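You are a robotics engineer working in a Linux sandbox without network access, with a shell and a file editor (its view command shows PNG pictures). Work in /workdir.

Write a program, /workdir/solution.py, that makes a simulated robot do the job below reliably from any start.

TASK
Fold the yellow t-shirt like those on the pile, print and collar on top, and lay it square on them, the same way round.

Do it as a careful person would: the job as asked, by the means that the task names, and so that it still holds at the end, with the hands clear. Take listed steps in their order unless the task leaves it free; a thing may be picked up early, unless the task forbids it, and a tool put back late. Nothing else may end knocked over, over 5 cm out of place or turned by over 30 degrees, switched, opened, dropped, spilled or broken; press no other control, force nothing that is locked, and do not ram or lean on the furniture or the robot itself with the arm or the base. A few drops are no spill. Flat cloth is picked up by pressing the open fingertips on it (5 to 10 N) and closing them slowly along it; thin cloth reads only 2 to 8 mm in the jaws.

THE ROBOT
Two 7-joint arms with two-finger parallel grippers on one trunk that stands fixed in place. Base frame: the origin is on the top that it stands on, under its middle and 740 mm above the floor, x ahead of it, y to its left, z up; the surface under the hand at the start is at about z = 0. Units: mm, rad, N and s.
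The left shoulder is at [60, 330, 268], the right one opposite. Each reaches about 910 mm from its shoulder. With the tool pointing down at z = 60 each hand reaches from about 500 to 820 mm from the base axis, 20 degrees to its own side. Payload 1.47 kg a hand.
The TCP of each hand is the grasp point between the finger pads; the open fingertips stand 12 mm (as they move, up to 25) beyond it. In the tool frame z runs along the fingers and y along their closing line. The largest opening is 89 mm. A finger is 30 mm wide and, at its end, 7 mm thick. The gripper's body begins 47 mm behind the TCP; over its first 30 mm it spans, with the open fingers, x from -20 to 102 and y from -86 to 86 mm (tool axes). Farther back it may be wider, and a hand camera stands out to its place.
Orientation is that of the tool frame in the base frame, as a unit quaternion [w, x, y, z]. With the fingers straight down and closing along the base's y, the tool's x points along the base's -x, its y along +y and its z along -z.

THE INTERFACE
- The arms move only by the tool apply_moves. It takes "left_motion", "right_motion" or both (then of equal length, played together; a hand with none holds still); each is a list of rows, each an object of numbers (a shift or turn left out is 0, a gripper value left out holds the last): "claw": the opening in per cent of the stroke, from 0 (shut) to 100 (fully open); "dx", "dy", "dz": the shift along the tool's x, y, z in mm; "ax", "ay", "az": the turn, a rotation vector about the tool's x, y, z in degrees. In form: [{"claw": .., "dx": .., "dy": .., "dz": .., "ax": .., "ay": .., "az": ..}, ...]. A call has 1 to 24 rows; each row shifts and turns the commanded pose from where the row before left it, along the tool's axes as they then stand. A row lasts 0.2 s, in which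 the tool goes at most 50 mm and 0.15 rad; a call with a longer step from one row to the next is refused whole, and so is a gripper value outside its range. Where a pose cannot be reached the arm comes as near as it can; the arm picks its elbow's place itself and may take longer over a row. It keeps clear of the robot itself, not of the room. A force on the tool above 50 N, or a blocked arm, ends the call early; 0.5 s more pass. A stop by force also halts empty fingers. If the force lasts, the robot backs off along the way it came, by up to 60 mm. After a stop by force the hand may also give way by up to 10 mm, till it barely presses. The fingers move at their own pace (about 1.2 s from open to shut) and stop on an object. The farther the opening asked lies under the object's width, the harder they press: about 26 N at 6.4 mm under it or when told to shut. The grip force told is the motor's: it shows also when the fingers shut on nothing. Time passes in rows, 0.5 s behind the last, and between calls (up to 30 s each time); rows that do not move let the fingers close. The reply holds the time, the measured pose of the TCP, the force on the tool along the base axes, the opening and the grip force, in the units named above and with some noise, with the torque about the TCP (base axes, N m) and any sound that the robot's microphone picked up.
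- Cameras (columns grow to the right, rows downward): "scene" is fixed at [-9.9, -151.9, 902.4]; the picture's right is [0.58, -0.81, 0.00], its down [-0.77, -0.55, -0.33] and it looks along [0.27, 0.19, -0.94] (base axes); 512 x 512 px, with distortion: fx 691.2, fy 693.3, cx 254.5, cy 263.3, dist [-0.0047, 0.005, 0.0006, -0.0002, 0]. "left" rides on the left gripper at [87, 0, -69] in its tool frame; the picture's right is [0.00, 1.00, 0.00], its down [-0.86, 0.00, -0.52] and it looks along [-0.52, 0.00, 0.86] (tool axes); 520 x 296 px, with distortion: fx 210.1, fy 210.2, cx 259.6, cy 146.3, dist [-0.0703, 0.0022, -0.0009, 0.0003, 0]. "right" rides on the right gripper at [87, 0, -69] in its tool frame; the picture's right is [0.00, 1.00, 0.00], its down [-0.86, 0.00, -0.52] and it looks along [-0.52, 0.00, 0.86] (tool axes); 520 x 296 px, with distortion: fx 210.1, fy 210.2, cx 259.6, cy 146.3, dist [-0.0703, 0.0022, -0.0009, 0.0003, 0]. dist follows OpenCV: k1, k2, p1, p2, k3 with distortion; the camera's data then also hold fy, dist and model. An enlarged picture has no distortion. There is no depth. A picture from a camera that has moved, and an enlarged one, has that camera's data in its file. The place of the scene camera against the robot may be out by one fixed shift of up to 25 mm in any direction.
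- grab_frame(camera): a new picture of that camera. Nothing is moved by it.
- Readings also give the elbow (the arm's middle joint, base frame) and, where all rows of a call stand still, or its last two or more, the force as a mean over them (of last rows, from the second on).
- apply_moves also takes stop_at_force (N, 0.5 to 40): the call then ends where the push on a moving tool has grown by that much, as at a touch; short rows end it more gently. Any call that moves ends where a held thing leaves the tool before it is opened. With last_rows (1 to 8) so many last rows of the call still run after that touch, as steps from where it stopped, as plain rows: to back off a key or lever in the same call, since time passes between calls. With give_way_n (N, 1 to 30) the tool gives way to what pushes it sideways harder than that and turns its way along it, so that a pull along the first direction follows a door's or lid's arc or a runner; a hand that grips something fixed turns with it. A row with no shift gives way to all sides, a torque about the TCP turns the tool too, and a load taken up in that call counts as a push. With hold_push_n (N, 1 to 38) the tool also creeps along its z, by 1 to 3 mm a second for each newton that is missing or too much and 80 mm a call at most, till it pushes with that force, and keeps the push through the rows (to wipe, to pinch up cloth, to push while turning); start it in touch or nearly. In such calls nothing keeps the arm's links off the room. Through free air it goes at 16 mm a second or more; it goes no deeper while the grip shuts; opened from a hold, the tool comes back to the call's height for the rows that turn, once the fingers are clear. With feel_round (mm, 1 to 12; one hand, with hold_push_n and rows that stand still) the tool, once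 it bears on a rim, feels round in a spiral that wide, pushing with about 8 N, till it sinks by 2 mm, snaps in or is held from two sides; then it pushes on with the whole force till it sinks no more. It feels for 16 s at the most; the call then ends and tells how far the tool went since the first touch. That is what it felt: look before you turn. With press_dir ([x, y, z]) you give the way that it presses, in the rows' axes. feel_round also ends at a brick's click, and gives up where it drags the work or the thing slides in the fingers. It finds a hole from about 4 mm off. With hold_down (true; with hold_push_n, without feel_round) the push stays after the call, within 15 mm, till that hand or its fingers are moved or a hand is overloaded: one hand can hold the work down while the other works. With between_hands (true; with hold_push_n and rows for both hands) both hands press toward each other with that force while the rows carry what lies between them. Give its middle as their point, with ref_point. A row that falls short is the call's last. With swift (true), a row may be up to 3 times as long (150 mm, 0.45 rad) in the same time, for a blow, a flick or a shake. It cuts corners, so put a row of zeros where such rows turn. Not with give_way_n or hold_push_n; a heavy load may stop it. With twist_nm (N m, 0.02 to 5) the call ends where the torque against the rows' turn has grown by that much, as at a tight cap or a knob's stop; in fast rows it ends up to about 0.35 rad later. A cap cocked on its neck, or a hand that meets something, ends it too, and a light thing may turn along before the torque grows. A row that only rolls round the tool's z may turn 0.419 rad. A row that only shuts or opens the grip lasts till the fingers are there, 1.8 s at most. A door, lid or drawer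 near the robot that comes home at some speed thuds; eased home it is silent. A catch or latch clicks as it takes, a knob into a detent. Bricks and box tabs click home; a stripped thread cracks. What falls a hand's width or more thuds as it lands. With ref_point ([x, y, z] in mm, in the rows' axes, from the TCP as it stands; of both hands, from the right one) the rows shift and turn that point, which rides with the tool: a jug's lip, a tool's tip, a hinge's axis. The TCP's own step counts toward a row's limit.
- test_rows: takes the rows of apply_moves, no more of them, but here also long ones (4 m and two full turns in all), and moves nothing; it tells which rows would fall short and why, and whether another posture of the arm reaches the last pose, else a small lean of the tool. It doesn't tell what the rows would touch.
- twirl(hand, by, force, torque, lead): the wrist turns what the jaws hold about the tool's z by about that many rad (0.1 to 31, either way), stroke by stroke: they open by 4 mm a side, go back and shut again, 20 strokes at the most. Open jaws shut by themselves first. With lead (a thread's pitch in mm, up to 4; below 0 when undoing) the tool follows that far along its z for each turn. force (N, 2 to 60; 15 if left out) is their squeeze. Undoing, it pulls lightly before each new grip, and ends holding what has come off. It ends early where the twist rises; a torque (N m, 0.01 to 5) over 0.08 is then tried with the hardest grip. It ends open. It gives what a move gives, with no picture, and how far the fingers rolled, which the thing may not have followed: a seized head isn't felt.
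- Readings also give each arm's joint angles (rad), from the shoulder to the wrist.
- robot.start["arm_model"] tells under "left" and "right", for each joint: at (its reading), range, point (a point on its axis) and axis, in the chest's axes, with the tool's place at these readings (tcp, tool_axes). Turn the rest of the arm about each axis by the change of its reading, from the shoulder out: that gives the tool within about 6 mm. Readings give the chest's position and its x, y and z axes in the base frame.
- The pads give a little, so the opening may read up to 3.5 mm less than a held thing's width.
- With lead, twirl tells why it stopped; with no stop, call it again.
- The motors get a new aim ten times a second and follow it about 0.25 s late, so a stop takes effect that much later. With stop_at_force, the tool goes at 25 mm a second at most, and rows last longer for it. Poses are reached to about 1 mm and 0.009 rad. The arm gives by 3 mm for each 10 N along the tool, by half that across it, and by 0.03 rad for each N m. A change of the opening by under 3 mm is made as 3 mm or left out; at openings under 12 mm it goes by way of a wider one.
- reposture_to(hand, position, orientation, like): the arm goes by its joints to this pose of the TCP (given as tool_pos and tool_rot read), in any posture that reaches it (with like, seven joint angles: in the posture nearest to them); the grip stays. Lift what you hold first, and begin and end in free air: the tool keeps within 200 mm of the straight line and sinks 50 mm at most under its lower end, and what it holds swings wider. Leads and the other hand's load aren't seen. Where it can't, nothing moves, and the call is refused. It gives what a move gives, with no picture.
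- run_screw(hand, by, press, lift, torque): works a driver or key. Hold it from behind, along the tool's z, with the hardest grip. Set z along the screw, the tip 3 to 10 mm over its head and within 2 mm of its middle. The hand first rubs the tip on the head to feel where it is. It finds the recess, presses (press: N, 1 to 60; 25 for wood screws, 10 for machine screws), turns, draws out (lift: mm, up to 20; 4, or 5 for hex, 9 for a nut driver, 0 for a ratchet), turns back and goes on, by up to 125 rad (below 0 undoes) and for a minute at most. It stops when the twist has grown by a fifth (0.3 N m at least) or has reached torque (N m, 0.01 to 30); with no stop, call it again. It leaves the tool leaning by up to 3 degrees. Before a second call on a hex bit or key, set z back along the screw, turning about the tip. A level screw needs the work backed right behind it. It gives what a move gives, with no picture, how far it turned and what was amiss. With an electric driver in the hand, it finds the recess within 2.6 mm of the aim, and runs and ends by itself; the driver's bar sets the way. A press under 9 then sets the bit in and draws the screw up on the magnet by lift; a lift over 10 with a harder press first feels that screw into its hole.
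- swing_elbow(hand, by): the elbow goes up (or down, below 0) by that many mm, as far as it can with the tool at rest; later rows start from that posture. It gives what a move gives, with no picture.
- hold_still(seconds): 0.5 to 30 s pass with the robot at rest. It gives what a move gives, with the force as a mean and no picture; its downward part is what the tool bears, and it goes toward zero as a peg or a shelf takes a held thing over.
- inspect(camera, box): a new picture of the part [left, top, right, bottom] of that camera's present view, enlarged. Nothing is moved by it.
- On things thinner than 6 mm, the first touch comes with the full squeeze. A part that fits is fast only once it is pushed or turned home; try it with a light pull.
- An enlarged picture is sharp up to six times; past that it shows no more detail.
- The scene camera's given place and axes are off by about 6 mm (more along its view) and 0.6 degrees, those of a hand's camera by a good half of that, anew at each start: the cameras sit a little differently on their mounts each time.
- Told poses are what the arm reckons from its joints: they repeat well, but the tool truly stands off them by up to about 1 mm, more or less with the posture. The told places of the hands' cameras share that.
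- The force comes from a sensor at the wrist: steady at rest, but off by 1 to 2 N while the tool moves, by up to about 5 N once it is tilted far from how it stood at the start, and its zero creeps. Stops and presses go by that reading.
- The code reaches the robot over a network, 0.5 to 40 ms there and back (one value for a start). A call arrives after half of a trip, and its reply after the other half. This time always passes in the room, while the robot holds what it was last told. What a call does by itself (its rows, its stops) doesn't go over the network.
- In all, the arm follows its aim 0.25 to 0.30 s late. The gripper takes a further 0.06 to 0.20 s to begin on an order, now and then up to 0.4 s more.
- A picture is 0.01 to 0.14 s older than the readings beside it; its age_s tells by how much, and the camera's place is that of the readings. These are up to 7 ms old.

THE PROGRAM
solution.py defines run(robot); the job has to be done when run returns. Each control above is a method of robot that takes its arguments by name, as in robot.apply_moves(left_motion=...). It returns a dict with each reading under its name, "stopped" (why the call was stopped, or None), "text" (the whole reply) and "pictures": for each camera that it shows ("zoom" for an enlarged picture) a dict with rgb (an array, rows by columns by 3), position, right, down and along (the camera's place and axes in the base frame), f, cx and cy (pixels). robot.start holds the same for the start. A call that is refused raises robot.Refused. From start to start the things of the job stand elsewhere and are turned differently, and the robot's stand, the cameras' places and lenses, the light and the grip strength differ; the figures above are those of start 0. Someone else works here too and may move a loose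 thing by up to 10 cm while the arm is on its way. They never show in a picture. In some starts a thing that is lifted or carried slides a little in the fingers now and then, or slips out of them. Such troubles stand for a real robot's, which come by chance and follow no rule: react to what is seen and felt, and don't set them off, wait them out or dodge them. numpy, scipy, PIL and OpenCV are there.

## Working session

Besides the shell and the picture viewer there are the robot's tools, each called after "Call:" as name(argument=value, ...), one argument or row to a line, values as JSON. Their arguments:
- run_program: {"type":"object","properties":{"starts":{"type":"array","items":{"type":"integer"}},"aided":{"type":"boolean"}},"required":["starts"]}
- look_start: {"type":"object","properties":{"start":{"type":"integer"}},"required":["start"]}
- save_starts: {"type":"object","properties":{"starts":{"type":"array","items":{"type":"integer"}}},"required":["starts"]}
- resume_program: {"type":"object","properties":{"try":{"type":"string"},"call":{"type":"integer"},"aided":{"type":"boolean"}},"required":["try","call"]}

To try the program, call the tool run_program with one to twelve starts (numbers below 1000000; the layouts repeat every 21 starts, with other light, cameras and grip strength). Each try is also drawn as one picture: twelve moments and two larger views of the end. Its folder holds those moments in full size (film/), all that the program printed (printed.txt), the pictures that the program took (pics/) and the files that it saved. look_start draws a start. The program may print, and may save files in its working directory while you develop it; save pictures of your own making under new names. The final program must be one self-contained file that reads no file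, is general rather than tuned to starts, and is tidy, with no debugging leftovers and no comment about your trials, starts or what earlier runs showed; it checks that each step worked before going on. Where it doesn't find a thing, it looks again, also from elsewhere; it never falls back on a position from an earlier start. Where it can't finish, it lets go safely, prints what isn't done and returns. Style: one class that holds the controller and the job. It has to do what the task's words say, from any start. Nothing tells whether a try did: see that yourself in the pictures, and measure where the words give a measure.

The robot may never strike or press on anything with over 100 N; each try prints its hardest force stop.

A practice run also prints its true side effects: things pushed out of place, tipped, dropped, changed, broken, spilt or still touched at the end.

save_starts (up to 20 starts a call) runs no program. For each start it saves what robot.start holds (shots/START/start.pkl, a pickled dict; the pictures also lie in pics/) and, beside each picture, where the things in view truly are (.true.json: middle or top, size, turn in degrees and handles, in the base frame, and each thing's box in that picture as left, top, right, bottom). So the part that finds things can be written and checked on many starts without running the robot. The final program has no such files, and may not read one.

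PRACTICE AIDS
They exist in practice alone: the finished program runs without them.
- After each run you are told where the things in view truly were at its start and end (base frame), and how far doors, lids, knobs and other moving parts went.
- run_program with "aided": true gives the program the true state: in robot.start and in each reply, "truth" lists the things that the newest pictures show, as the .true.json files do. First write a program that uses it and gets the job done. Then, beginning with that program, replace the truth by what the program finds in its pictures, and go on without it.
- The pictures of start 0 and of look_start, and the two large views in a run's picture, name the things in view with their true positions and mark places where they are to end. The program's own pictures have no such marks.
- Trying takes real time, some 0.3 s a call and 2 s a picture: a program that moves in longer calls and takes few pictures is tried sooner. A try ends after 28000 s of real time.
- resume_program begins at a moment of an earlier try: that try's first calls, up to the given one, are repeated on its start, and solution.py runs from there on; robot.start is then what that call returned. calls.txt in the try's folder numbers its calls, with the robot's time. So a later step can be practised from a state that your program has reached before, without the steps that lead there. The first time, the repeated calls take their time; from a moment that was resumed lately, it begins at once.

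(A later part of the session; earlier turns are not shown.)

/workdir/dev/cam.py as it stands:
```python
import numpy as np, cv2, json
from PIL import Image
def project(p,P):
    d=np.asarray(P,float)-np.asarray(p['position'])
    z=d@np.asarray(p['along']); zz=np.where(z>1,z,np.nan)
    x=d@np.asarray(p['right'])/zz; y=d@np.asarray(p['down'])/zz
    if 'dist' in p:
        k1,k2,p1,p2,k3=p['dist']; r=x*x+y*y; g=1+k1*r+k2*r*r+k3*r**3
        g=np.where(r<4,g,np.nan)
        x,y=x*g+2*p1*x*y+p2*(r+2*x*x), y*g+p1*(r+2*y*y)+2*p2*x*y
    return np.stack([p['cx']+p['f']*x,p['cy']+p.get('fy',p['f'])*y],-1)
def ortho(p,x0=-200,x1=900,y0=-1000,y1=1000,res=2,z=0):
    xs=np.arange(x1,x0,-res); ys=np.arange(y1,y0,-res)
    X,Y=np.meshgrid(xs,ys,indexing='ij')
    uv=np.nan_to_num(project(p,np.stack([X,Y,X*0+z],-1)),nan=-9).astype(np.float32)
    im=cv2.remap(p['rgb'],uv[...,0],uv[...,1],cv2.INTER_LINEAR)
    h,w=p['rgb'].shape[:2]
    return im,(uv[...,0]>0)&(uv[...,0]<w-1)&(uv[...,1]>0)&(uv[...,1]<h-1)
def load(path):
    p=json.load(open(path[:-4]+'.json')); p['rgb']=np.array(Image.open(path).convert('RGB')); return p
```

```bash
cd /workdir && python dev/ends.py 049_start58 047_start58 048_start58 047_start44 047_start46 047_start47 2>&1 | tail -3; sed -n 1,200p runs/049_start58/moves.txt | cut -c1-330 | sed -n 1,32p
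```

```text
[5s t=270 c140] reposture_to {'hand': 'right'} l:[368, 127, 124, -89, 0, -12] F[0.0, 0.1, -0.3] T[-0.02, 0.0, 0.0] o31.6 q3=-0.4 e[90, 322, 564] r:[400, -440, 260, 0, 0, 0] F[0.5, -0.1, 0.2] T[-0.01, 0.08, 0.0] o30.7 q3=-0.0 e[-6, -311, 558]  
[9s t=273 c141] reposture_to {'hand': 'left'} l:[384, -11, 480, 0, -12, 0] F[0.5, 0.1, -0.1] T[-0.02, 0.07, -0.01] o31.6 q3=-0.1 e[93, 288, 561] r:[400, -440, 260, 0, 0, 0] F[0.5, -0.1, 0.4] T[0.0, 0.08, 0.0] o30.7 q3=-0.0 e[-6, -311, 558]  
[11s t=275 c142] apply_moves {'left_motion': 1} l:[384, -11, 480, 0, -12, 0] F[0.5, 0.1, -0.1] T[-0.02, 0.07, -0.01] o88.7 q3=-0.1 e[93, 288, 561] r:[400, -440, 260, 0, 0, 0] F[0.6, -0.1, 0.4] T[0.0, 0.09, 0.0] o30.7 q3=-0.0 e[-6, -311, 558]  
[16s t=277 c145] reposture_to {'hand': 'left'} l:[292, 123, 289, 30, -12, 0] F[0.4, -0.1, 0.5] T[0.0, 0.07, 0.0] o88.7 q3=0.0 e[-27, 425, 536] r:[400, -440, 260, 0, 0, 0] F[0.5, -0.1, 0.5] T[0.0, 0.08, 0.01] o30.7 q3=-0.0 e[-6, -311, 558]  
[26s t=283 c148] reposture_to {'hand': 'left'} l:[228, 173, 110, -180, 0, -12] F[0.3, -0.1, 0.1] T[0.0, 0.04, 0.0] o88.7 q3=-0.0 e[-13, 425, 541] r:[400, -440, 260, 0, 0, 0] F[0.6, -0.2, 0.4] T[0.02, 0.1, 0.01] o30.7 q3=-0.0 e[-6, -311, 558]  
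[29s t=285 c149] reposture_to {'hand': 'right'} l:[228, 173, 110, -180, 0, -12] F[0.3, 0.1, 0.2] T[-0.01, 0.04, 0.0] o88.7 q3=-0.0 e[-13, 424, 541] r:[420, -221, 280, 0, 0, 0] F[0.4, 0.0, 0.7] T[-0.01, 0.07, 0.0] o30.7 q3=0.0 e[11, -343, 561]  
[32s t=287 c150] reposture_to {'hand': 'right'} l:[228, 173, 110, -180, 0, -12] F[0.3, 0.2, 0.0] T[-0.02, 0.05, 0.0] o88.7 q3=-0.0 e[-13, 424, 541] r:[473, 181, 110, 0, 0, 0] F[0.8, -0.1, 1.0] T[0.04, 0.12, -0.01] o30.7 q3=0.0 e[211, -148, 449]  
[34s t=289 c151] apply_moves {'left_motion': 1, 'right_motion': 1} l:[228, 173, 110, -180, 0, -12] F[0.2, 0.0, 0.1] T[0.01, 0.03, 0.0] o40.9 q3=-0.0 e[-13, 424, 541] r:[474, 180, 110, 0, 0, 0] F[0.4, -0.3, 0.7] T[0.04, 0.07, 0.0] o40.9 q3=0.0 e[212, -148, 449]  
[38s t=291 c152] apply_moves {'left_motion': 4, 'right_motion': 4} l:[278, 178, 12, -179, 0, 6] F[0.3, -0.4, 0.3] T[0.05, 0.05, 0.0] o40.9 q3=-0.4 e[53, 374, 562] r:[419, 180, 15, 1, 12, -7] F[0.9, -0.1, 0.9] T[0.02, 0.1, 0.0] o40.9 q3=0.1 e[230, -119, 390]  
[67s t=293 c153] apply_moves {'left_motion': 7, 'right_motion': 7, 'hold_push_n': 7.0} l:[279, 156, 3, -179, 0, 6] F[0.2, 1.7, 5.7] T[0.01, 0.03, 0.0] o4.1 q3=-0.4 e[72, 351, 565] r:[418, 158, 7, 1, 12, -14] F[0.8, 0.5, 3.4] T[0.04, 0.1, -0.03] o4.1 q3=0.0 e[229, -110, 376]  
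[131s t=297 c154] apply_moves {'left_motion': 20, 'right_motion': 20} l:[281, -205, 27, -179, 0, -12] F[0.6, -0.1, -0.2] T[0.05, 0.02, 0.0] o4.1 q3=0.1 e[151, 112, 449] r:[425, -206, 28, 1, 12, 36] F[0.2, 0.2, 0.8] T[-0.06, 0.06, 0.05] o2.9 q3=-0.1 e[179, -326, 541]  
[154s t=299 c155] apply_moves {'left_motion': 3, 'right_motion': 3} l:[281, -205, 26, -179, 0, -12] F[0.0, 0.0, -0.1] T[-0.01, 0.02, 0.0] o30.7 q3=0.1 e[151, 112, 449] r:[425, -206, 28, 1, 12, 36] F[0.4, -0.1, 0.8] T[-0.07, 0.04, 0.04] o30.7 q3=-0.1 e[179, -326, 541]  
[171s t=301 c156] apply_moves {'left_motion': 5, 'right_motion': 5} l:[282, -222, 126, -179, 0, -12] F[0.0, 0.1, -0.4] T[0.01, 0.0, 0.0] o31.3 q3=0.0 e[143, 118, 460] r:[425, -224, 128, 16, 24, 23] F[0.8, -0.6, 0.1] T[0.04, 0.1, -0.02] o30.7 q3=-0.1 e[169, -319, 545]  
[173s t=302 c157] reposture_to {'hand': 'right'} l:[282, -223, 126, -179, 0, -12] F[-0.1, 0.2, -0.1] T[-0.03, -0.01, -0.01] o31.3 q3=0.0 e[143, 118, 460] r:[400, -440, 260, 0, 0, 0] F[0.6, 0.3, 0.5] T[-0.06, 0.09, 0.0] o30.7 q3=-0.0 e[-7, -310, 558]  
[178s t=306 c158] reposture_to {'hand': 'left'} l:[287, -144, 290, 0, -12, 0] F[0.5, 0.5, -0.2] T[-0.08, 0.07, -0.02] o31.3 q3=-0.0 e[86, 258, 556] r:[400, -440, 260, 0, 0, 0] F[0.7, 0.1, 0.6] T[-0.02, 0.1, 0.0] o30.7 q3=-0.0 e[-6, -310, 558]  
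[180s t=308 c159] apply_moves {'left_motion': 1} l:[287, -144, 290, 0, -12, 0] F[0.5, 0.6, -0.4] T[-0.09, 0.06, -0.02] o88.7 q3=-0.0 e[86, 258, 556] r:[400, -440, 260, 0, 0, 0] F[0.6, 0.1, 0.6] T[-0.02, 0.09, 0.0] o30.7 q3=-0.0 e[-6, -310, 558]  
[189s t=312 c162] reposture_to {'hand': 'left'} l:[226, 496, 360, -45, -12, 0] F[0.3, 0.0, 0.0] T[0.0, 0.04, -0.01] o88.7 q3=-0.0 e[-38, 195, 515] r:[400, -440, 260, 0, 0, 0] F[0.6, 0.1, 0.6] T[-0.02, 0.1, -0.01] o30.7 q3=-0.0 e[-6, -310, 558]  
[201s t=319 c165] reposture_to {'hand': 'left'} l:[230, -222, 110, 3, 0, 0] F[0.2, 0.2, 0.4] T[-0.02, 0.03, 0.0] o88.7 q3=0.0 e[114, 164, 509] r:[400, -440, 260, 0, 0, 0] F[0.6, 0.0, 0.6] T[-0.01, 0.09, -0.01] o30.7 q3=-0.0 e[-6, -310, 558]  
[204s t=320 c166] reposture_to {'hand': 'right'} l:[230, -222, 110, 3, 0, 0] F[0.4, 0.3, 0.3] T[-0.04, 0.05, 0.0] o88.7 q3=0.0 e[114, 165, 510] r:[479, -206, 110, 3, 0, 0] F[0.3, 0.0, 1.0] T[0.01, 0.07, -0.01] o30.7 q3=0.1 e[116, -314, 560]  
[205s t=322 c167] apply_moves {'left_motion': 1, 'right_motion': 1} l:[230, -222, 110, 4, 0, 0] F[0.4, 0.1, 0.0] T[-0.02, 0.06, -0.01] o56.8 q3=0.0 e[114, 164, 510] r:[479, -207, 110, 3, 0, 0] F[0.4, -0.1, 0.8] T[0.01, 0.07, 0.0] o56.8 q3=0.1 e[116, -314, 560]  
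[212s t=323 c168] apply_moves {'left_motion': 4, 'right_motion': 4} l:[287, -217, 14, 4, 0, 10] F[0.1, 0.1, -0.2] T[-0.01, 0.01, 0.0] o56.8 q3=-0.0 e[148, 103, 440] r:[421, -211, 17, 4, 12, 10] F[0.4, -0.2, 0.9] T[-0.01, 0.03, 0.0] o56.8 q3=-0.0 e[165, -306, 545]  
[242s t=326 c169] apply_moves {'left_motion': 9, 'right_motion': 9, 'hold_push_n': 7.0} l:[286, -188, 7, 4, 0, 20] F[-0.1, -1.2, 3.3] T[0.0, -0.03, -0.03] o7.5 q3=-0.0 e[148, 90, 421] r:[420, -180, 15, 4, 12, 20] F[0.5, -1.2, 3.4] T[0.09, 0.08, 0.0] o6.7 q3=0.0 e[173, -309, 543]  
[265s t=327 c170] apply_moves {'left_motion': 4, 'right_motion': 4} l:[284, -176, 92, 4, 0, 0] F[1.1, 0.1, 0.0] T[0.01, 0.06, -0.01] o7.2 q3=0.0 e[127, 181, 517] r:[419, -170, 92, 3, 24, 12] F[-0.2, -0.3, 0.3] T[0.05, 0.05, 0.0] o6.4 q3=0.0 e[168, -304, 544]  
[336s t=332 c171] apply_moves {'left_motion': 24, 'right_motion': 24} l:[330, 226, 281, -52, 0, -12] F[0.5, -0.2, -0.1] T[0.01, 0.02, 0.05] o6.7 q3=-0.6 e[6, 472, 524] r:[412, 119, 279, -52, 24, 0] F[0.1, -0.3, 0.6] T[0.01, 0.01, 0.03] o6.4 q3=0.2 e[162, -253, 537]  
[363s t=334 c172] reposture_to {'hand': 'left'} l:[330, 225, 278, -52, 0, -12] F[0.6, -0.2, 0.0] T[0.01, 0.07, 0.04] o6.7 q3=-0.0 e[-41, 354, 547] r:[412, 119, 279, -53, 24, 0] F[0.0, 0.0, 0.4] T[-0.03, -0.01, 0.03] o6.4 q3=0.2 e[162, -253, 537]  
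[415s t=337 c173] apply_moves {'left_motion': 11, 'right_motion': 11} l:[404, 498, 278, -101, 0, 0] F[0.4, -0.7, -0.1] T[0.05, 0.09, 0.04] o6.4 q3=-0.5 e[-3, 369, 556] r:[378, 365, 279, -101, 24, 0] F[0.9, 0.5, 0.8] T[-0.09, 0.14, 0.07] o6.1 q3=0.0 e[171, -114, 441]  
[439s t=339 c174] reposture_to {'hand': 'left'} l:[404, 498, 278, -101, 0, 0] F[0.3, 0.0, -0.1] T[-0.05, 0.07, 0.04] o6.7 q3=0.0 e[20, 310, 562] r:[378, 365, 279, -101, 24, 0] F[0.6, 0.2, 0.3] T[-0.03, 0.09, 0.06] o6.1 q3=0.0 e[171, -115, 441]  
[463s t=340 c175] hold_still {'seconds': 1.0} l:[404, 498, 278, -101, 0, 0] F[0.2, 0.0, -0.2] T[-0.04, 0.05, 0.04] o6.7 q3=0.0 e[20, 310, 562] r:[378, 365, 279, -101, 24, 0] F[0.6, 0.1, 0.4] T[-0.03, 0.09, 0.06] o6.1 q3=0.0 e[171, -115, 441]  
[531s t=344 c176] apply_moves {'left_motion': 16, 'right_motion': 16} l:[233, 530, 87, -86, -12, 12] F[0.3, -0.7, 0.6] T[0.03, 0.08, -0.04] o6.4 q3=-0.5 e[-41, 281, 544] r:[209, 398, 88, -86, 24, -12] F[1.5, 0.3, 1.3] T[-0.06, 0.02, 0.01] o6.4 q3=0.3 e[161, -96, 422]  
[562s t=346 c179] apply_moves {'left_motion': 3, 'right_motion': 3} l:[233, 530, 86, -86, -12, 12] F[0.4, 0.0, 0.3] T[0.01, 0.06, -0.01] o39.7 q3=-0.5 e[-41, 281, 544] r:[209, 397, 87, -86, 24, -12] F[0.7, 0.3, 0.5] T[-0.06, 0.08, 0.05] o40.0 q3=0.3 e[161, -96, 422]  
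[596s t=348 c180] apply_moves {'left_motion': 9, 'right_motion': 9} l:[210, 534, 187, -85, -12, 0] F[0.4, -0.2, -0.2] T[0.02, 0.07, -0.02] o39.7 q3=-0.3 e[-48, 256, 535] r:[184, 402, 187, -86, 36, -36] F[0.6, -0.2, 0.3] T[-0.01, 0.04, 0.02] o40.3 q3=0.5 e[206, -111, 407]  
[604s t=352 c183] reposture_to {'hand': 'right'} l:[210, 534, 187, -85, -12, 0] F[0.4, 0.0, -0.1] T[-0.01, 0.06, -0.02] o39.7 q3=-0.3 e[-48, 256, 535] r:[400, -440, 260, 0, 0, 0] F[0.9, 0.1, 0.7] T[-0.01, 0.14, 0.0] o40.3 q3=-0.0 e[-6, -310, 558]  
```

View /workdir/tmp/a.png

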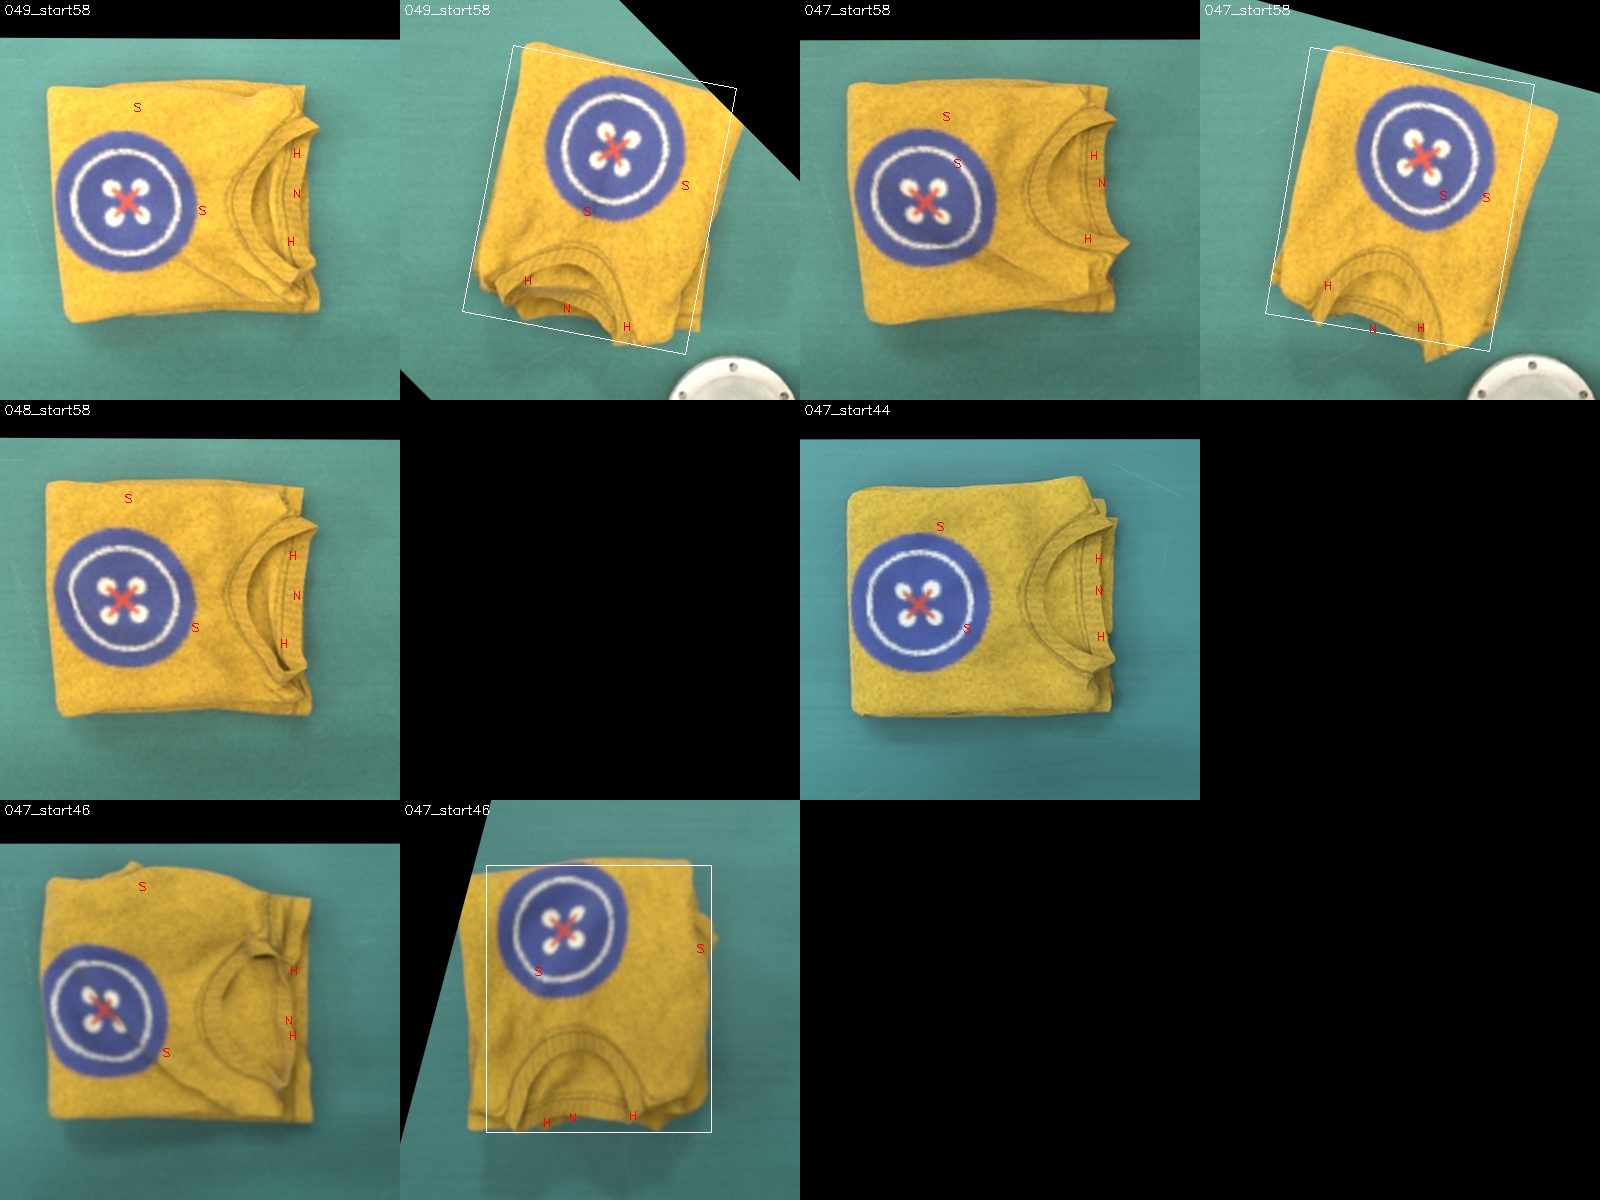

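```bash
cd /workdir && grep -l "square" runs/*/log.txt | tr '\n' ' '; echo; grep -h "square \[" runs/04[3-9]*/log.txt | cut -c1-200; python dev/ends.py $(grep -l "\] square" runs/04[0-6]*/log.txt | cut -d/ -f2 | tail -8) 2>&1 | tail -3
```

```text
runs/040_start4/log.txt runs/041_start4/log.txt runs/042_start10/log.txt runs/042_start13/log.txt runs/042_start2/log.txt runs/042_start6/log.txt runs/042_start9/log.txt runs/043_start4/log.txt runs/044_start4/log.txt runs/045_start4/log.txt runs/046_start30/log.txt runs/047_start46/log.txt runs/047_start48/log.txt runs/047_start50/log.txt runs/047_start55/log.txt runs/047_start58/log.txt runs/047_start61/log.txt runs/047_start62/log.txt runs/049_start58/log.txt 
[403s t=362 c201] square [-7. 19. 17.  9.] print off [-8.1  8.4]
[291s t=350 c197] square [-1. -1. 23. 17.] print off [-23.4   0.8]
[404s t=360 c196] square [ 1.  1.  1. 11.] print off [-11.    9.2]
[2502s t=380 c193] square [-6.2 -3.5 20.4 10.8] print off [18.4 10.2]
[2880s t=517 c261] square [ 5.3 21.  -1.3  2.9] print off [-15.9 -29.8]
[2934s t=527 c267] square [-4.5 15.4  5.2 -1.3] print off [ 2.1 -8. ]
[2222s t=386 c202] square [ 7.9 -0.9  0.4 -1.3] print off [-1.3  2.6]
[1587s t=312 c169] square [-7.1 -2.5 12.5  1.9] print off [5.3 5.4]
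[2087s t=361 c188] square [ 5.1  1.7 15.  23.1] print off [5.9 8.2]
[1572s t=282 c169] square [-6.9  7.7 13.4  4.4] print off [1.7 3.4]
[1737s t=351 c191] square [-0.9 24.2 -1.4  4.3] print off [-8.6  0.4]
[610s t=355 c187] square [ 6.8 -1.3  3.3  9.9] short [11.4 -7.1] print off [-1.4  0.7]
```

View /workdir/tmp/a.png

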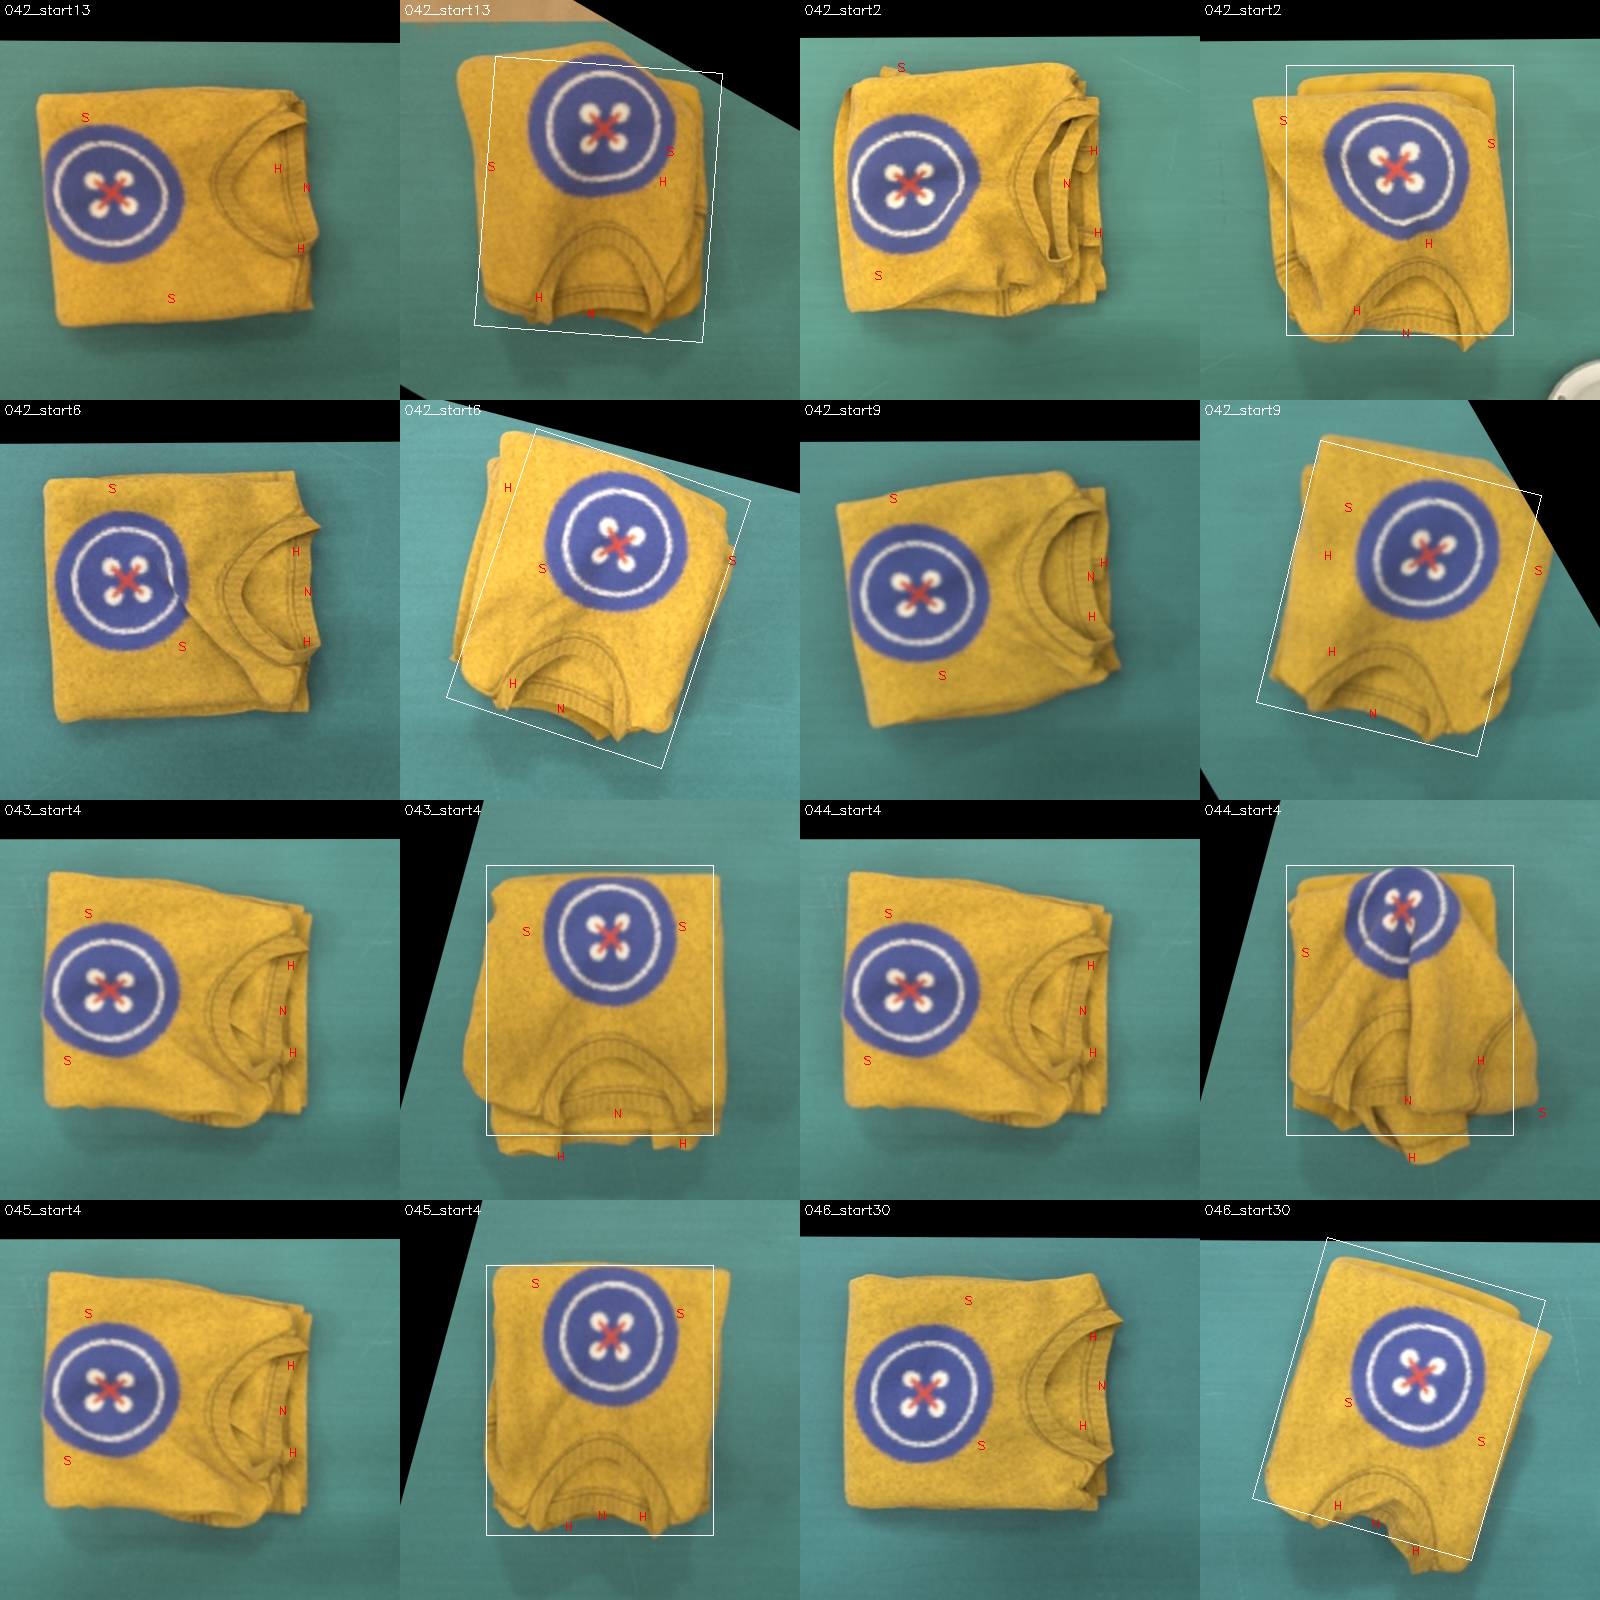

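```bash
cd /workdir && python dev/ends.py 047_start48 047_start50 047_start55 047_start61 047_start62 047_start58 2>&1 | tail -3; for r in 046_start30 047_start46 047_start48 047_start50 047_start55 047_start58 047_start61 047_start62; do echo == $r; grep -A5 "> stack" runs/$r/log.txt | grep -E "grip|peek" | cut -c1-160; grep -B1 -A0 "hold_push" runs/$r/moves.txt | tail -2 | sed -E 's/F\[[^]]*\] T\[[^]]*\]//g; s/e\[[^]]*\]//g' | cut -c1-220; done
```

```text
== 046_start30
[1809s t=344 c178]   grip [8.5, 8.5]
[1724s t=341 c177] apply_moves {'left_motion': 4, 'right_motion': 4} l:[287, -207, 14, -1, 0, 10]  o56.4 q3=-0.0  r:[432, -209, 16, -1, 12, 10]  o57.2 q3=0.0   
[1809s t=344 c178] apply_moves {'left_motion': 9, 'right_motion': 9, 'hold_push_n': 7.0} l:[287, -178, 9, -2, 0, 19]  o8.5 q3=-0.0  r:[431, -178, 12, -1, 12, 20]  o8.5 q3=0.1   
== 047_start46
[2692s t=484 c242]   grip [8.8, 3.9]
[2828s t=501 c251]   peek before release [[276, 285, 101], [272, 359, 93], [377, 359, 72], [396, 230, 73]] neck [287.0, 335.0, 112.0]
[2868s t=506 c256]   peek after release [[263, 284, 72], [257, 353, 67], [378, 359, 72], [396, 230, 73]] neck [261.0, 332.0, 75.0]
[2668s t=481 c241] apply_moves {'left_motion': 3, 'right_motion': 3} l:[290, -253, 14, 2, 0, 10]  o56.7 q3=-0.0  r:[444, -249, 17, 2, 12, 10]  o57.2 q3=0.1   
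[2692s t=484 c242] apply_moves {'left_motion': 9, 'right_motion': 9, 'hold_push_n': 7.0} l:[290, -225, 11, 2, 0, 18]  o8.8 q3=-0.0  r:[441, -217, 9, 2, 12, 20]  o3.9 q3=0.1   
== 047_start48
[2675s t=492 c244]   grip [8.0, 5.2]
[2891s t=514 c258]   peek before release [[287, 454, 86], [351, 539, 96], [412, 491, 71], [396, 483, 67]] neck [318.0, 500.0, 114.0]
[2923s t=519 c262]   peek after release [[283, 459, 70], [331, 546, 71], [413, 491, 71], [397, 484, 67]] neck [304.0, 514.0, 66.0]
[2655s t=489 c243] apply_moves {'left_motion': 3, 'right_motion': 3} l:[281, -197, 15, -4, 0, 10]  o56.8 q3=0.0  r:[433, -209, 17, -4, 12, 10]  o56.4 q3=0.0   
[2675s t=492 c244] apply_moves {'left_motion': 9, 'right_motion': 9, 'hold_push_n': 7.0} l:[284, -168, 8, -4, 0, 20]  o8.0 q3=-0.0  r:[433, -176, 8, -4, 12, 20]  o5.2 q3=0.1   
== 047_start50
[1819s t=351 c182]   grip [8.6, 6.6]
[2171s t=373 c193]   peek before release [[418, -312, 95], [442, -354, 77], [378, -422, 71], [338, -323, 70]] neck [427.0, -335.0, 90.0]
[2211s t=377 c197]   peek after release [[426, -307, 83], [444, -350, 73], [378, -422, 71], [337, -323, 71]] neck [443.0, -327.0, 71.0]
[1765s t=349 c181] apply_moves {'left_motion': 5, 'right_motion': 5} l:[289, 227, 13, -14, 0, -10]  o56.9 q3=-0.3  r:[427, 230, 18, 1, 12, -4]  o56.9 q3=0.0   
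[1819s t=351 c182] apply_moves {'left_motion': 9, 'right_motion': 9, 'hold_push_n': 7.0} l:[283, 198, 10, -14, 0, -20]  o8.6 q3=-0.5  r:[424, 203, 10, 0, 12, -4]  o6.6 q3=0.0   
== 047_start55
[1280s t=284 c150]   grip [8.0, 7.2]
[1524s t=301 c160]   peek before release [[263, 352, 90], [271, 405, 100], [375, 367, 67], [349, 307, 71]] neck [280.0, 376.0, 121.0]
[1571s t=305 c164]   peek after release [[257, 358, 76], [262, 398, 70], [375, 368, 67], [349, 307, 71]] neck [249.0, 381.0, 69.0]
[1245s t=282 c149] apply_moves {'left_motion': 4, 'right_motion': 4} l:[259, -213, 14, 0, 0, 10]  o56.8 q3=0.0  r:[397, -215, 17, 0, 12, 10]  o56.8 q3=-0.0   
[1280s t=284 c150] apply_moves {'left_motion': 9, 'right_motion': 9, 'hold_push_n': 7.0} l:[260, -183, 8, 0, 0, 20]  o8.0 q3=-0.0  r:[395, -184, 10, 0, 12, 20]  o7.2 q3=0.0   
== 047_start58
[1652s t=327 c168]   grip [6.4, 6.7]
[2010s t=347 c177]   peek before release [[185, 422, 101], [219, 509, 90], [282, 415, 88], [280, 380, 72]] neck [198.0, 457.0, 121.0]
[2077s t=354 c183]   peek after release [[170, 434, 69], [204, 508, 68], [276, 415, 88], [274, 381, 72]] neck [169.0, 472.0, 64.0]
[1616s t=325 c167] apply_moves {'left_motion': 4, 'right_motion': 4} l:[281, -221, 14, 5, 0, 10]  o56.3 q3=0.0  r:[428, -209, 17, 5, 12, 10]  o56.8 q3=-0.0   
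[1652s t=327 c168] apply_moves {'left_motion': 9, 'right_motion': 9, 'hold_push_n': 7.0} l:[279, -190, 6, 4, 0, 20]  o6.4 q3=-0.0  r:[424, -178, 13, 4, 12, 20]  o6.7 q3=0.1   
== 047_start61
[1255s t=252 c149]   grip [8.3, 7.2]
[1507s t=269 c158]   peek before release [[215, 360, 98], [228, 412, 108], [326, 421, 71], [318, 262, 69]] neck [233.0, 374.0, 125.0]
[1563s t=276 c164]   peek after release [[196, 367, 70], [201, 408, 80], [326, 421, 71], [316, 261, 68]] neck [184.0, 381.0, 70.0]
[1216s t=249 c148] apply_moves {'left_motion': 6, 'right_motion': 6} l:[205, -209, 14, 0, 0, 10]  o56.8 q3=-0.1  r:[344, -209, 17, 0, 12, 10]  o56.8 q3=-0.1   
[1255s t=252 c149] apply_moves {'left_motion': 9, 'right_motion': 9, 'hold_push_n': 7.0} l:[206, -179, 9, 0, 0, 20]  o8.3 q3=-0.1  r:[344, -177, 11, 0, 12, 20]  o7.2 q3=-0.1   
== 047_start62
[1377s t=320 c172]   grip [8.3, 5.1]
[1622s t=340 c182]   peek before release [[324, 474, 72], [217, 376, 93], [318, 395, 87], [328, 378, 80]] neck [232.0, 357.0, 115.0]
[1675s t=343 c186]   peek after release [[325, 474, 71], [223, 364, 64], [320, 396, 87], [330, 379, 80]] neck [214.0, 342.0, 64.0]
[1345s t=318 c171] apply_moves {'left_motion': 4, 'right_motion': 4} l:[288, -217, 14, 2, 0, 10]  o56.8 q3=-0.0  r:[436, -212, 17, 3, 12, 10]  o56.8 q3=-0.0   
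[1377s t=320 c172] apply_moves {'left_motion': 9, 'right_motion': 9, 'hold_push_n': 7.0} l:[288, -188, 10, 2, 0, 20]  o8.3 q3=-0.0  r:[434, -181, 11, 3, 12, 20]  o5.1 q3=0.1   
```

View /workdir/tmp/a.png

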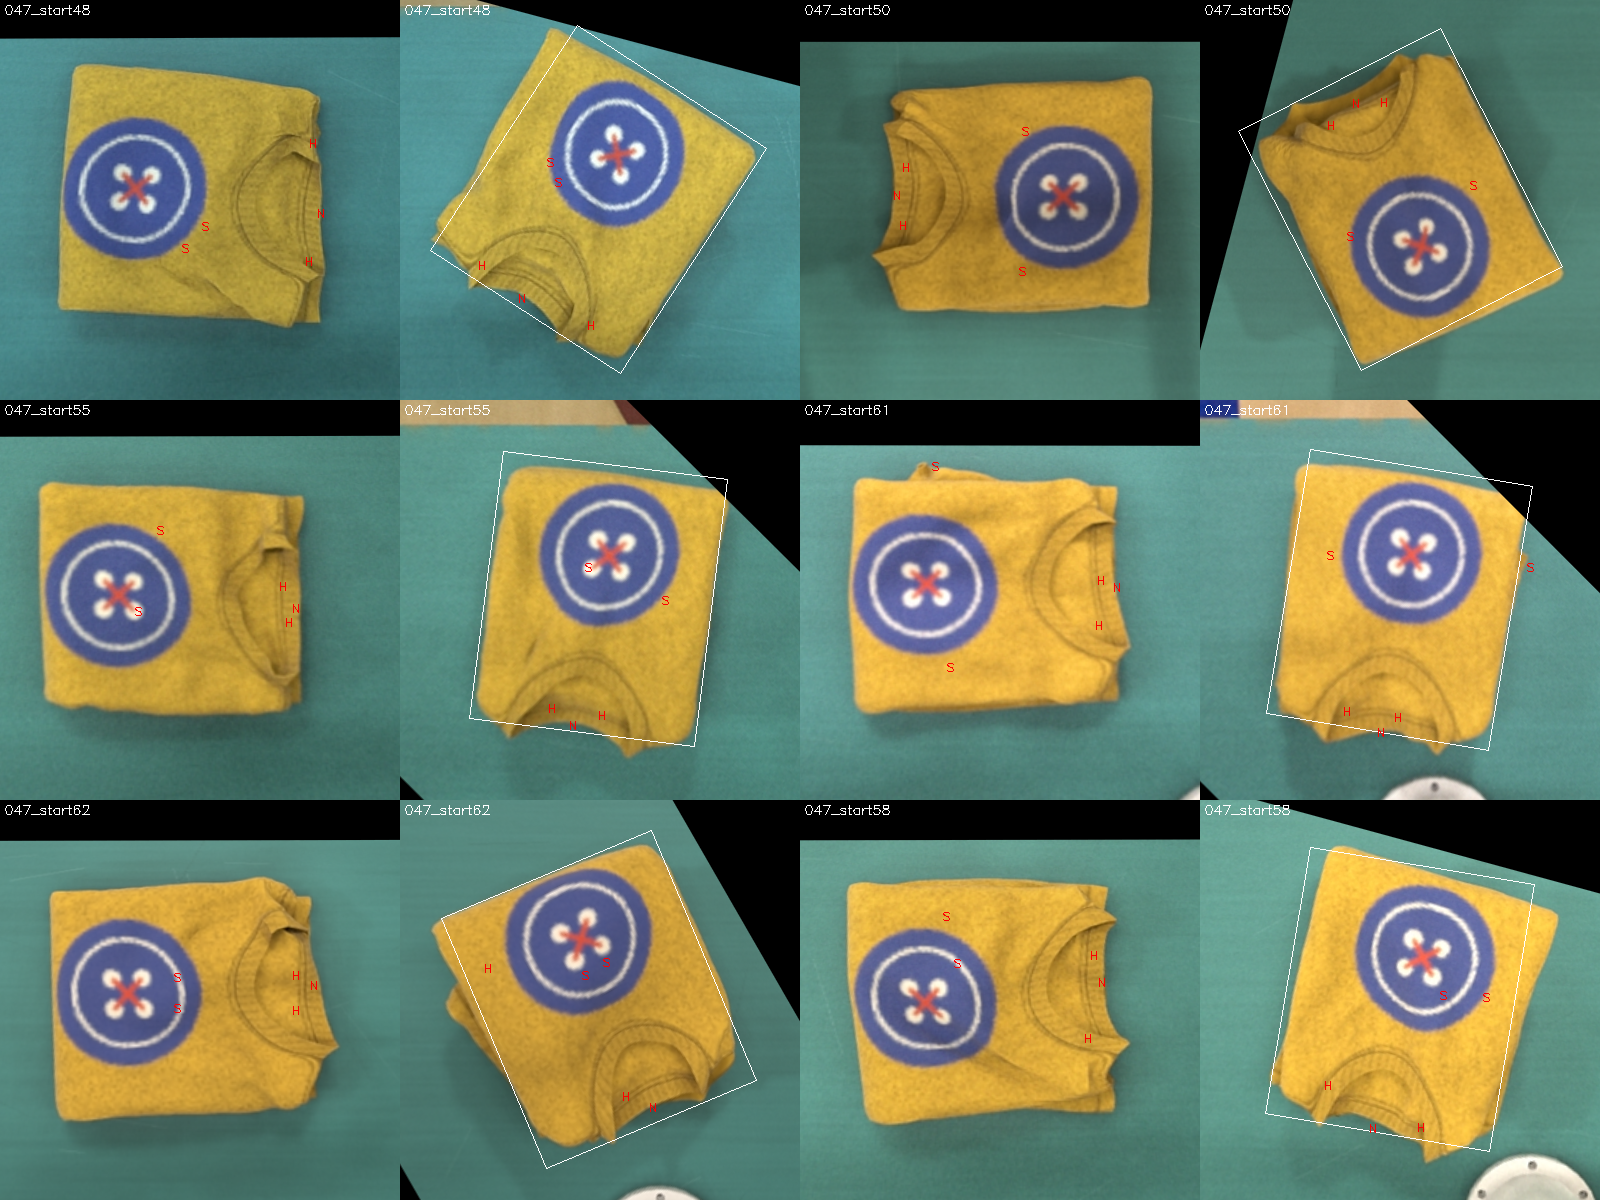

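```bash
cd /workdir && cat dev/emu.py; cat dev/emuall.sh
```

```text
"emu.py SEED LAYOUT... : the job's moves on a kinematic stand-in"
import sys,time,traceback; sys.path.insert(0,'/workdir/dev')
import job
from job import *
from offline import LAY,A,Off,FLAT,STRIP,PACKET,SLEEVED
np.set_printoptions(precision=2,suppress=True,linewidth=170)
LOW=A(-6.28,-2.05,-6.28,-0.19,-6.28,-1.69,-6.28); HIGH=A(6.28,2.09,6.28,3.2,6.28,3.14,6.28)
class Refused(Exception): pass
class Fake:
    Refused=Refused
    def __init__(s):
        s.j=ShirtFolder.__new__(ShirtFolder); s.q={h:s.j.upright_posture(h,s.j.rest_pose(h))[0] for h in HANDS}; s.o={h:88. for h in HANDS}; s.n=s.rep=0
    def frame(s,h):
        _,t,p=s.j.chain(h,s.q[h]); return p,t[6]@FLANGE
    def reply(s):
        s.n+=1; r={'stopped':None}
        for h in HANDS:
            p,a=s.frame(h); x,y,z,w=Rotation.from_matrix(a).as_quat()
            r.update({h+'_tool_pos':p,h+'_tool_rot':[w,x,y,z],h+'_opening':s.o[h],h+'_joint angles':s.q[h]*SENSE[h]})
        return r
    def hold_still(s,seconds): return s.reply()
    def reposture_to(s,hand,position,orientation,like):
        s.rep+=1; s.q[hand]=np.array(like)*SENSE[hand]; return s.reply()
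    def apply_moves(s,**k):
        for h in HANDS:
            rows=k.get(h+'_motion')
            if not rows: continue
            p,a=s.frame(h); P=[]
            for r in rows:
                if 'claw' in r: s.o[h]=max(r['claw']*.89,7)
                p=p+a@A(*[r.get(c,0) for c in('dx','dy','dz')]); a=a@Rotation.from_rotvec([r.get(c,0) for c in('ax','ay','az')],degrees=True).as_matrix()
                y,pi,ro=Rotation.from_matrix(a).as_euler('ZYX',degrees=True); P.append([*(p+FINGER*a[:,2]),y,pi,ro-180])
            P=np.array(P)
            if 'hold_push_n' in k: P[:,2]-=np.linspace(0,1,len(P))**.3*(P[-1,2]-6)
            s.q[h]=s.j.track(h,s.q[h],P)[-1]
        return s.reply()
class Emu(ShirtFolder):
    shape=Off.shape; tee=Off.tee
    def __init__(s,k,rng):
        super().__init__(Fake()); f,a,b,x,y,t=LAY[k]; s.far=f+rng.normal(0,3); s.ends=(a,b); s.pile=Pile(A(x,y)+rng.normal(0,4,2),wrap(t+90),215,181,60); s.log=[]; s.out=[]
    def plan(s,st,pile,*a):
        p=super().plan(st,pile,*a); s.log.append((p,pile)); return p
    def snap(s,*a): return None
    def check_pile(s): s.look(above(s.pile.centre,60),0,470.)
    def crease_seen(s,*a): pass
    def stretch(s,m): pass
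    def shove(s,p,n):
        a=s.pile.centre; super().shove(p,n); s.out.append(f'[{p.hand[0]}>{s.pile.centre.round().astype(int)}]')
    def see_shirt(s):
        s.look(above([s.middle_line(),np.clip(s.spot[1],-520,520)],0),90,590.); return s.heap
    def step(s,tag,f,*a):
        s.log=[]; r0=s.robot.rep
        try:
            r=f(*a); e='' if r is not False else ' FALSE'
        except Mishap as m:
            tb=traceback.extract_tb(m.__traceback__); e=f' !!{m} in {">".join(t.name+":"+str(t.lineno) for t in tb[1:])} '+' '.join(f'{h[0]}{s.aim[h].astype(int).tolist()} q{s.joints(h)}' for h in HANDS)
            if 'reach' in e:
                from why import why
                p,pile=min(s.log,key=lambda a:a[0].strain); p=p._replace(paths={h:np.vstack([q[h] for q in p.paths]) for h in p.paths[0]}); e+='\n   '+why(s,p,pile,vars(job))
            s.holding=set()
            for h in HANDS: s.robot.q[h]=s.upright_posture(h,s.rest_pose(h))[0]; s.aim[h]=s.rest_pose(h)
            s.now=s.robot.reply(); e+='\n'
        best=min((p for p,_ in s.log[-4:]),key=lambda p:p.cost,default=None) if tag!='stack' else s.log[-1][0]
        s.out.append(f'{tag}'+(f':{best.cost:.0f}/{best.strain:.2f}' if best else '')+e)
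        if tag not in('room','bring','return'):
            try: s.see_shirt()
            except Mishap as m: s.out.append(f'!!look {m}')
def scenario(k,seed,early=True):
    rng=np.random.default_rng(seed*100+k); N=lambda sd,n=None:rng.normal(0,sd,n)
    j=Emu(k,rng); s=j.pile_side(); j.out.append(f'== {k}')
    hy={1:200,8:180}.get(k,j.pile.centre[1]-s*330); j.heap=j.shape([A(280,hy)+110*unit(a) for a in range(0,360,30)]); j.spot=A(280,hy)
    ta=j.take_away
    def away(pl,z,g): ta(pl,z,g); g=g[0][0][0]; j.heap=j.shape([g+110*unit(a) for a in range(0,360,30)]); j.spot=g
    j.take_away=away; j.step('room',j.make_room); s=j.pile_side(); w=j.work_centre()
    if early:
        j.step('trail',j.trail,j.heap,j.spot+110*unit(rng.uniform(0,360)))
        y=j.wide_centre(285); x=min(390,j.far-130); long=j.shape(np.array([(x,y-260),(x+60,y),(x,y+250),(x-60,y)])+N(20,(4,2)))
        j.step('trail',j.trail,long,j.far_ends(long)[seed%2]); j.step('spread',j.spread,long,j.far_ends(long),1,False)
        end=min(j.far-35,515); y=j.wide_centre(245); c=j.tee(Lie(A(min(j.far-70,515),y)+N(10,2),unit(180+N(10))),SLEEVED)
        for q in (1,-1): j.step('spread2',j.spread,c,[A(max(end-290,200),y+q*120),A(end,y-q*240)],-1,False)
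        hem=j.find_hem(c)
        if hem:
            for up in (True,False): j.step('lay',j.lay_out,c,hem,up)
    lie=Lie(w-A(0,s*212)+N(8,2),unit(90*s+N(3))); c=j.tee(lie,FLAT); hem=j.find_hem(c); j.spot=w
    if early:
        j.step('relay',j.lay_out,c,hem,False); j.step('respread',j.spread,c,j.sleeve_tips(c,hem),-1,True)
    for q in (1,-1): j.step('fold',j.fold_side,j.flap(c,lie,q),lie,q)
    j.step('halve',j.halve,j.tee(Lie(placed(lie,14,0),lie.axis),STRIP),lie)
    l3=Lie(placed(lie,412,0),-lie.axis); c=j.tee(l3,PACKET); pk=j.packet_in(c._replace(printed=np.tile(placed(l3,270,0),(1000,1))),l3)
    j.step('bring',j.bring_pile,c,pk); j.step('stack',j.stack,pk); j.pile=laden(j.pile); j.step('return',j.return_pile)
    return ' '.join(j.out)
if __name__=='__main__':
    seed=int(sys.argv[1])
    for k in map(int,sys.argv[2:]):
        t=time.time(); print(scenario(k,abs(seed),seed>=0),f'{time.time()-t:.0f}s',flush=True)
cd /workdir; export OMP_NUM_THREADS=1 OPENBLAS_NUM_THREADS=1
python dev/emu.py $1 0 1 2 3 4 5 6 7 8 9 > tmp/off1.txt 2>&1 &
python dev/emu.py $1 10 11 12 13 14 15 16 17 18 19 20 > tmp/off2.txt 2>&1; wait; cat tmp/off1.txt tmp/off2.txt | cut -c1-520
```

```bash
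cd /workdir && export OMP_NUM_THREADS=1 OPENBLAS_NUM_THREADS=1; (for s in 1 2 3 4; do python dev/emu.py -$s 15; done > tmp/o1.txt 2>&1 &  for s in 1 2 3 4; do python dev/emu.py -$s 19; done > tmp/o2.txt 2>&1; wait); cut -c1-600 tmp/o1.txt tmp/o2.txt; grep -n "LAY" dev/offline.py | cut -c1-1200 | head -3
```

```text
== 15 room fold:11/0.14 fold:6/0.00 halve:15/0.22 bring:11/0.15 stack:50/0.26 return 6s
== 15 room fold:11/0.11 fold:6/0.00 halve:13/0.07 bring:15/0.25 stack:47/0.25 return 3s
== 15 room fold:14/0.24 fold:6/0.03 halve:28/0.42 !!an arm has no room in halve:1343>pinch:648>glide:543 l[196, 144, 110, 1, 12, 0] q[-0.65 -0.62 -0.13  2.85 -0.26  1.08 -0.65] r[395, 224, 109, 1, 12, 12] q[0.92 0.66 0.   1.4  0.34 1.06 0.75]
 bring:11/0.15 stack:44/0.15 return 4s
== 15 room fold:11/0.13 fold:6/0.00 halve:13/0.08 bring:15/0.37 stack:47/0.37 return 5s
== 19 [l>[292 357]] room:19/0.38 fold:19/0.30 fold:6/0.02 halve:30/0.18 bring:13/0.10 stack:47/0.18 [l>[281 278]] return 10s
== 19 [l>[283 364]] room:17/0.33 fold:11/0.18 fold:6/0.00 halve:17/0.13 bring:11/0.13 stack:39/0.25 [l>[271 285]] return 8s
== 19 [l>[278 363]] room:15/0.35 fold:33/0.69 fold:5/0.01 halve:30/0.26 bring:14/0.10 stack:48/0.17 [l>[267 284]] return 11s
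== 19 [l>[284 365]] room:20/0.35 fold:23/0.34 fold:6/0.02 halve:30/0.23 bring:17/0.39 stack:44/0.39 [l>[273 286]] return 10s
7:LAY={0:(680,-900,600,265,-425,-96),1:(675,-620,880,204,-80,-104),2:(565,-510,990,221,534,91),3:(565,-715,780,318,348,111),4:(565,-790,685,351,310,89),5:(560,-800,700,326,253,120),6:(565,-480,1010,218,549,61),7:(565,-700,800,326,321,91),8:(665,-585,890,259,-148,-62),9:(565,-405,1100,290,692,75),10:(580,-900,590,277,111,79),11:(560,-700,800,364,349,76),12:(670,-790,700,287,-416,-79),13:(515,-450,1050,213,640,83),14:(530,-650,850,296,491,98),15:(462,-595,895,290,512,81),16:(565,-600,900,268,455,80),17:(565,-600,900,277,402,97),18:(565,-650,850,328,388,73),19:(462,-795,700,274,281,82),20:(562,-900,600,263,88,105)}
11:        f,a,b,x,y,t=LAY[k]; s.far=f; s.ends=(a,b); s.pile=Pile(A(x,y),wrap(t+90),213,180,53); s.home=None; s.stacked=False; s.misses=0; s.barred=set(); s.mounts={}; s.holding=set(); s.aim={h:s.rest_pose(h) for h in HANDS}; s.log=[]
```

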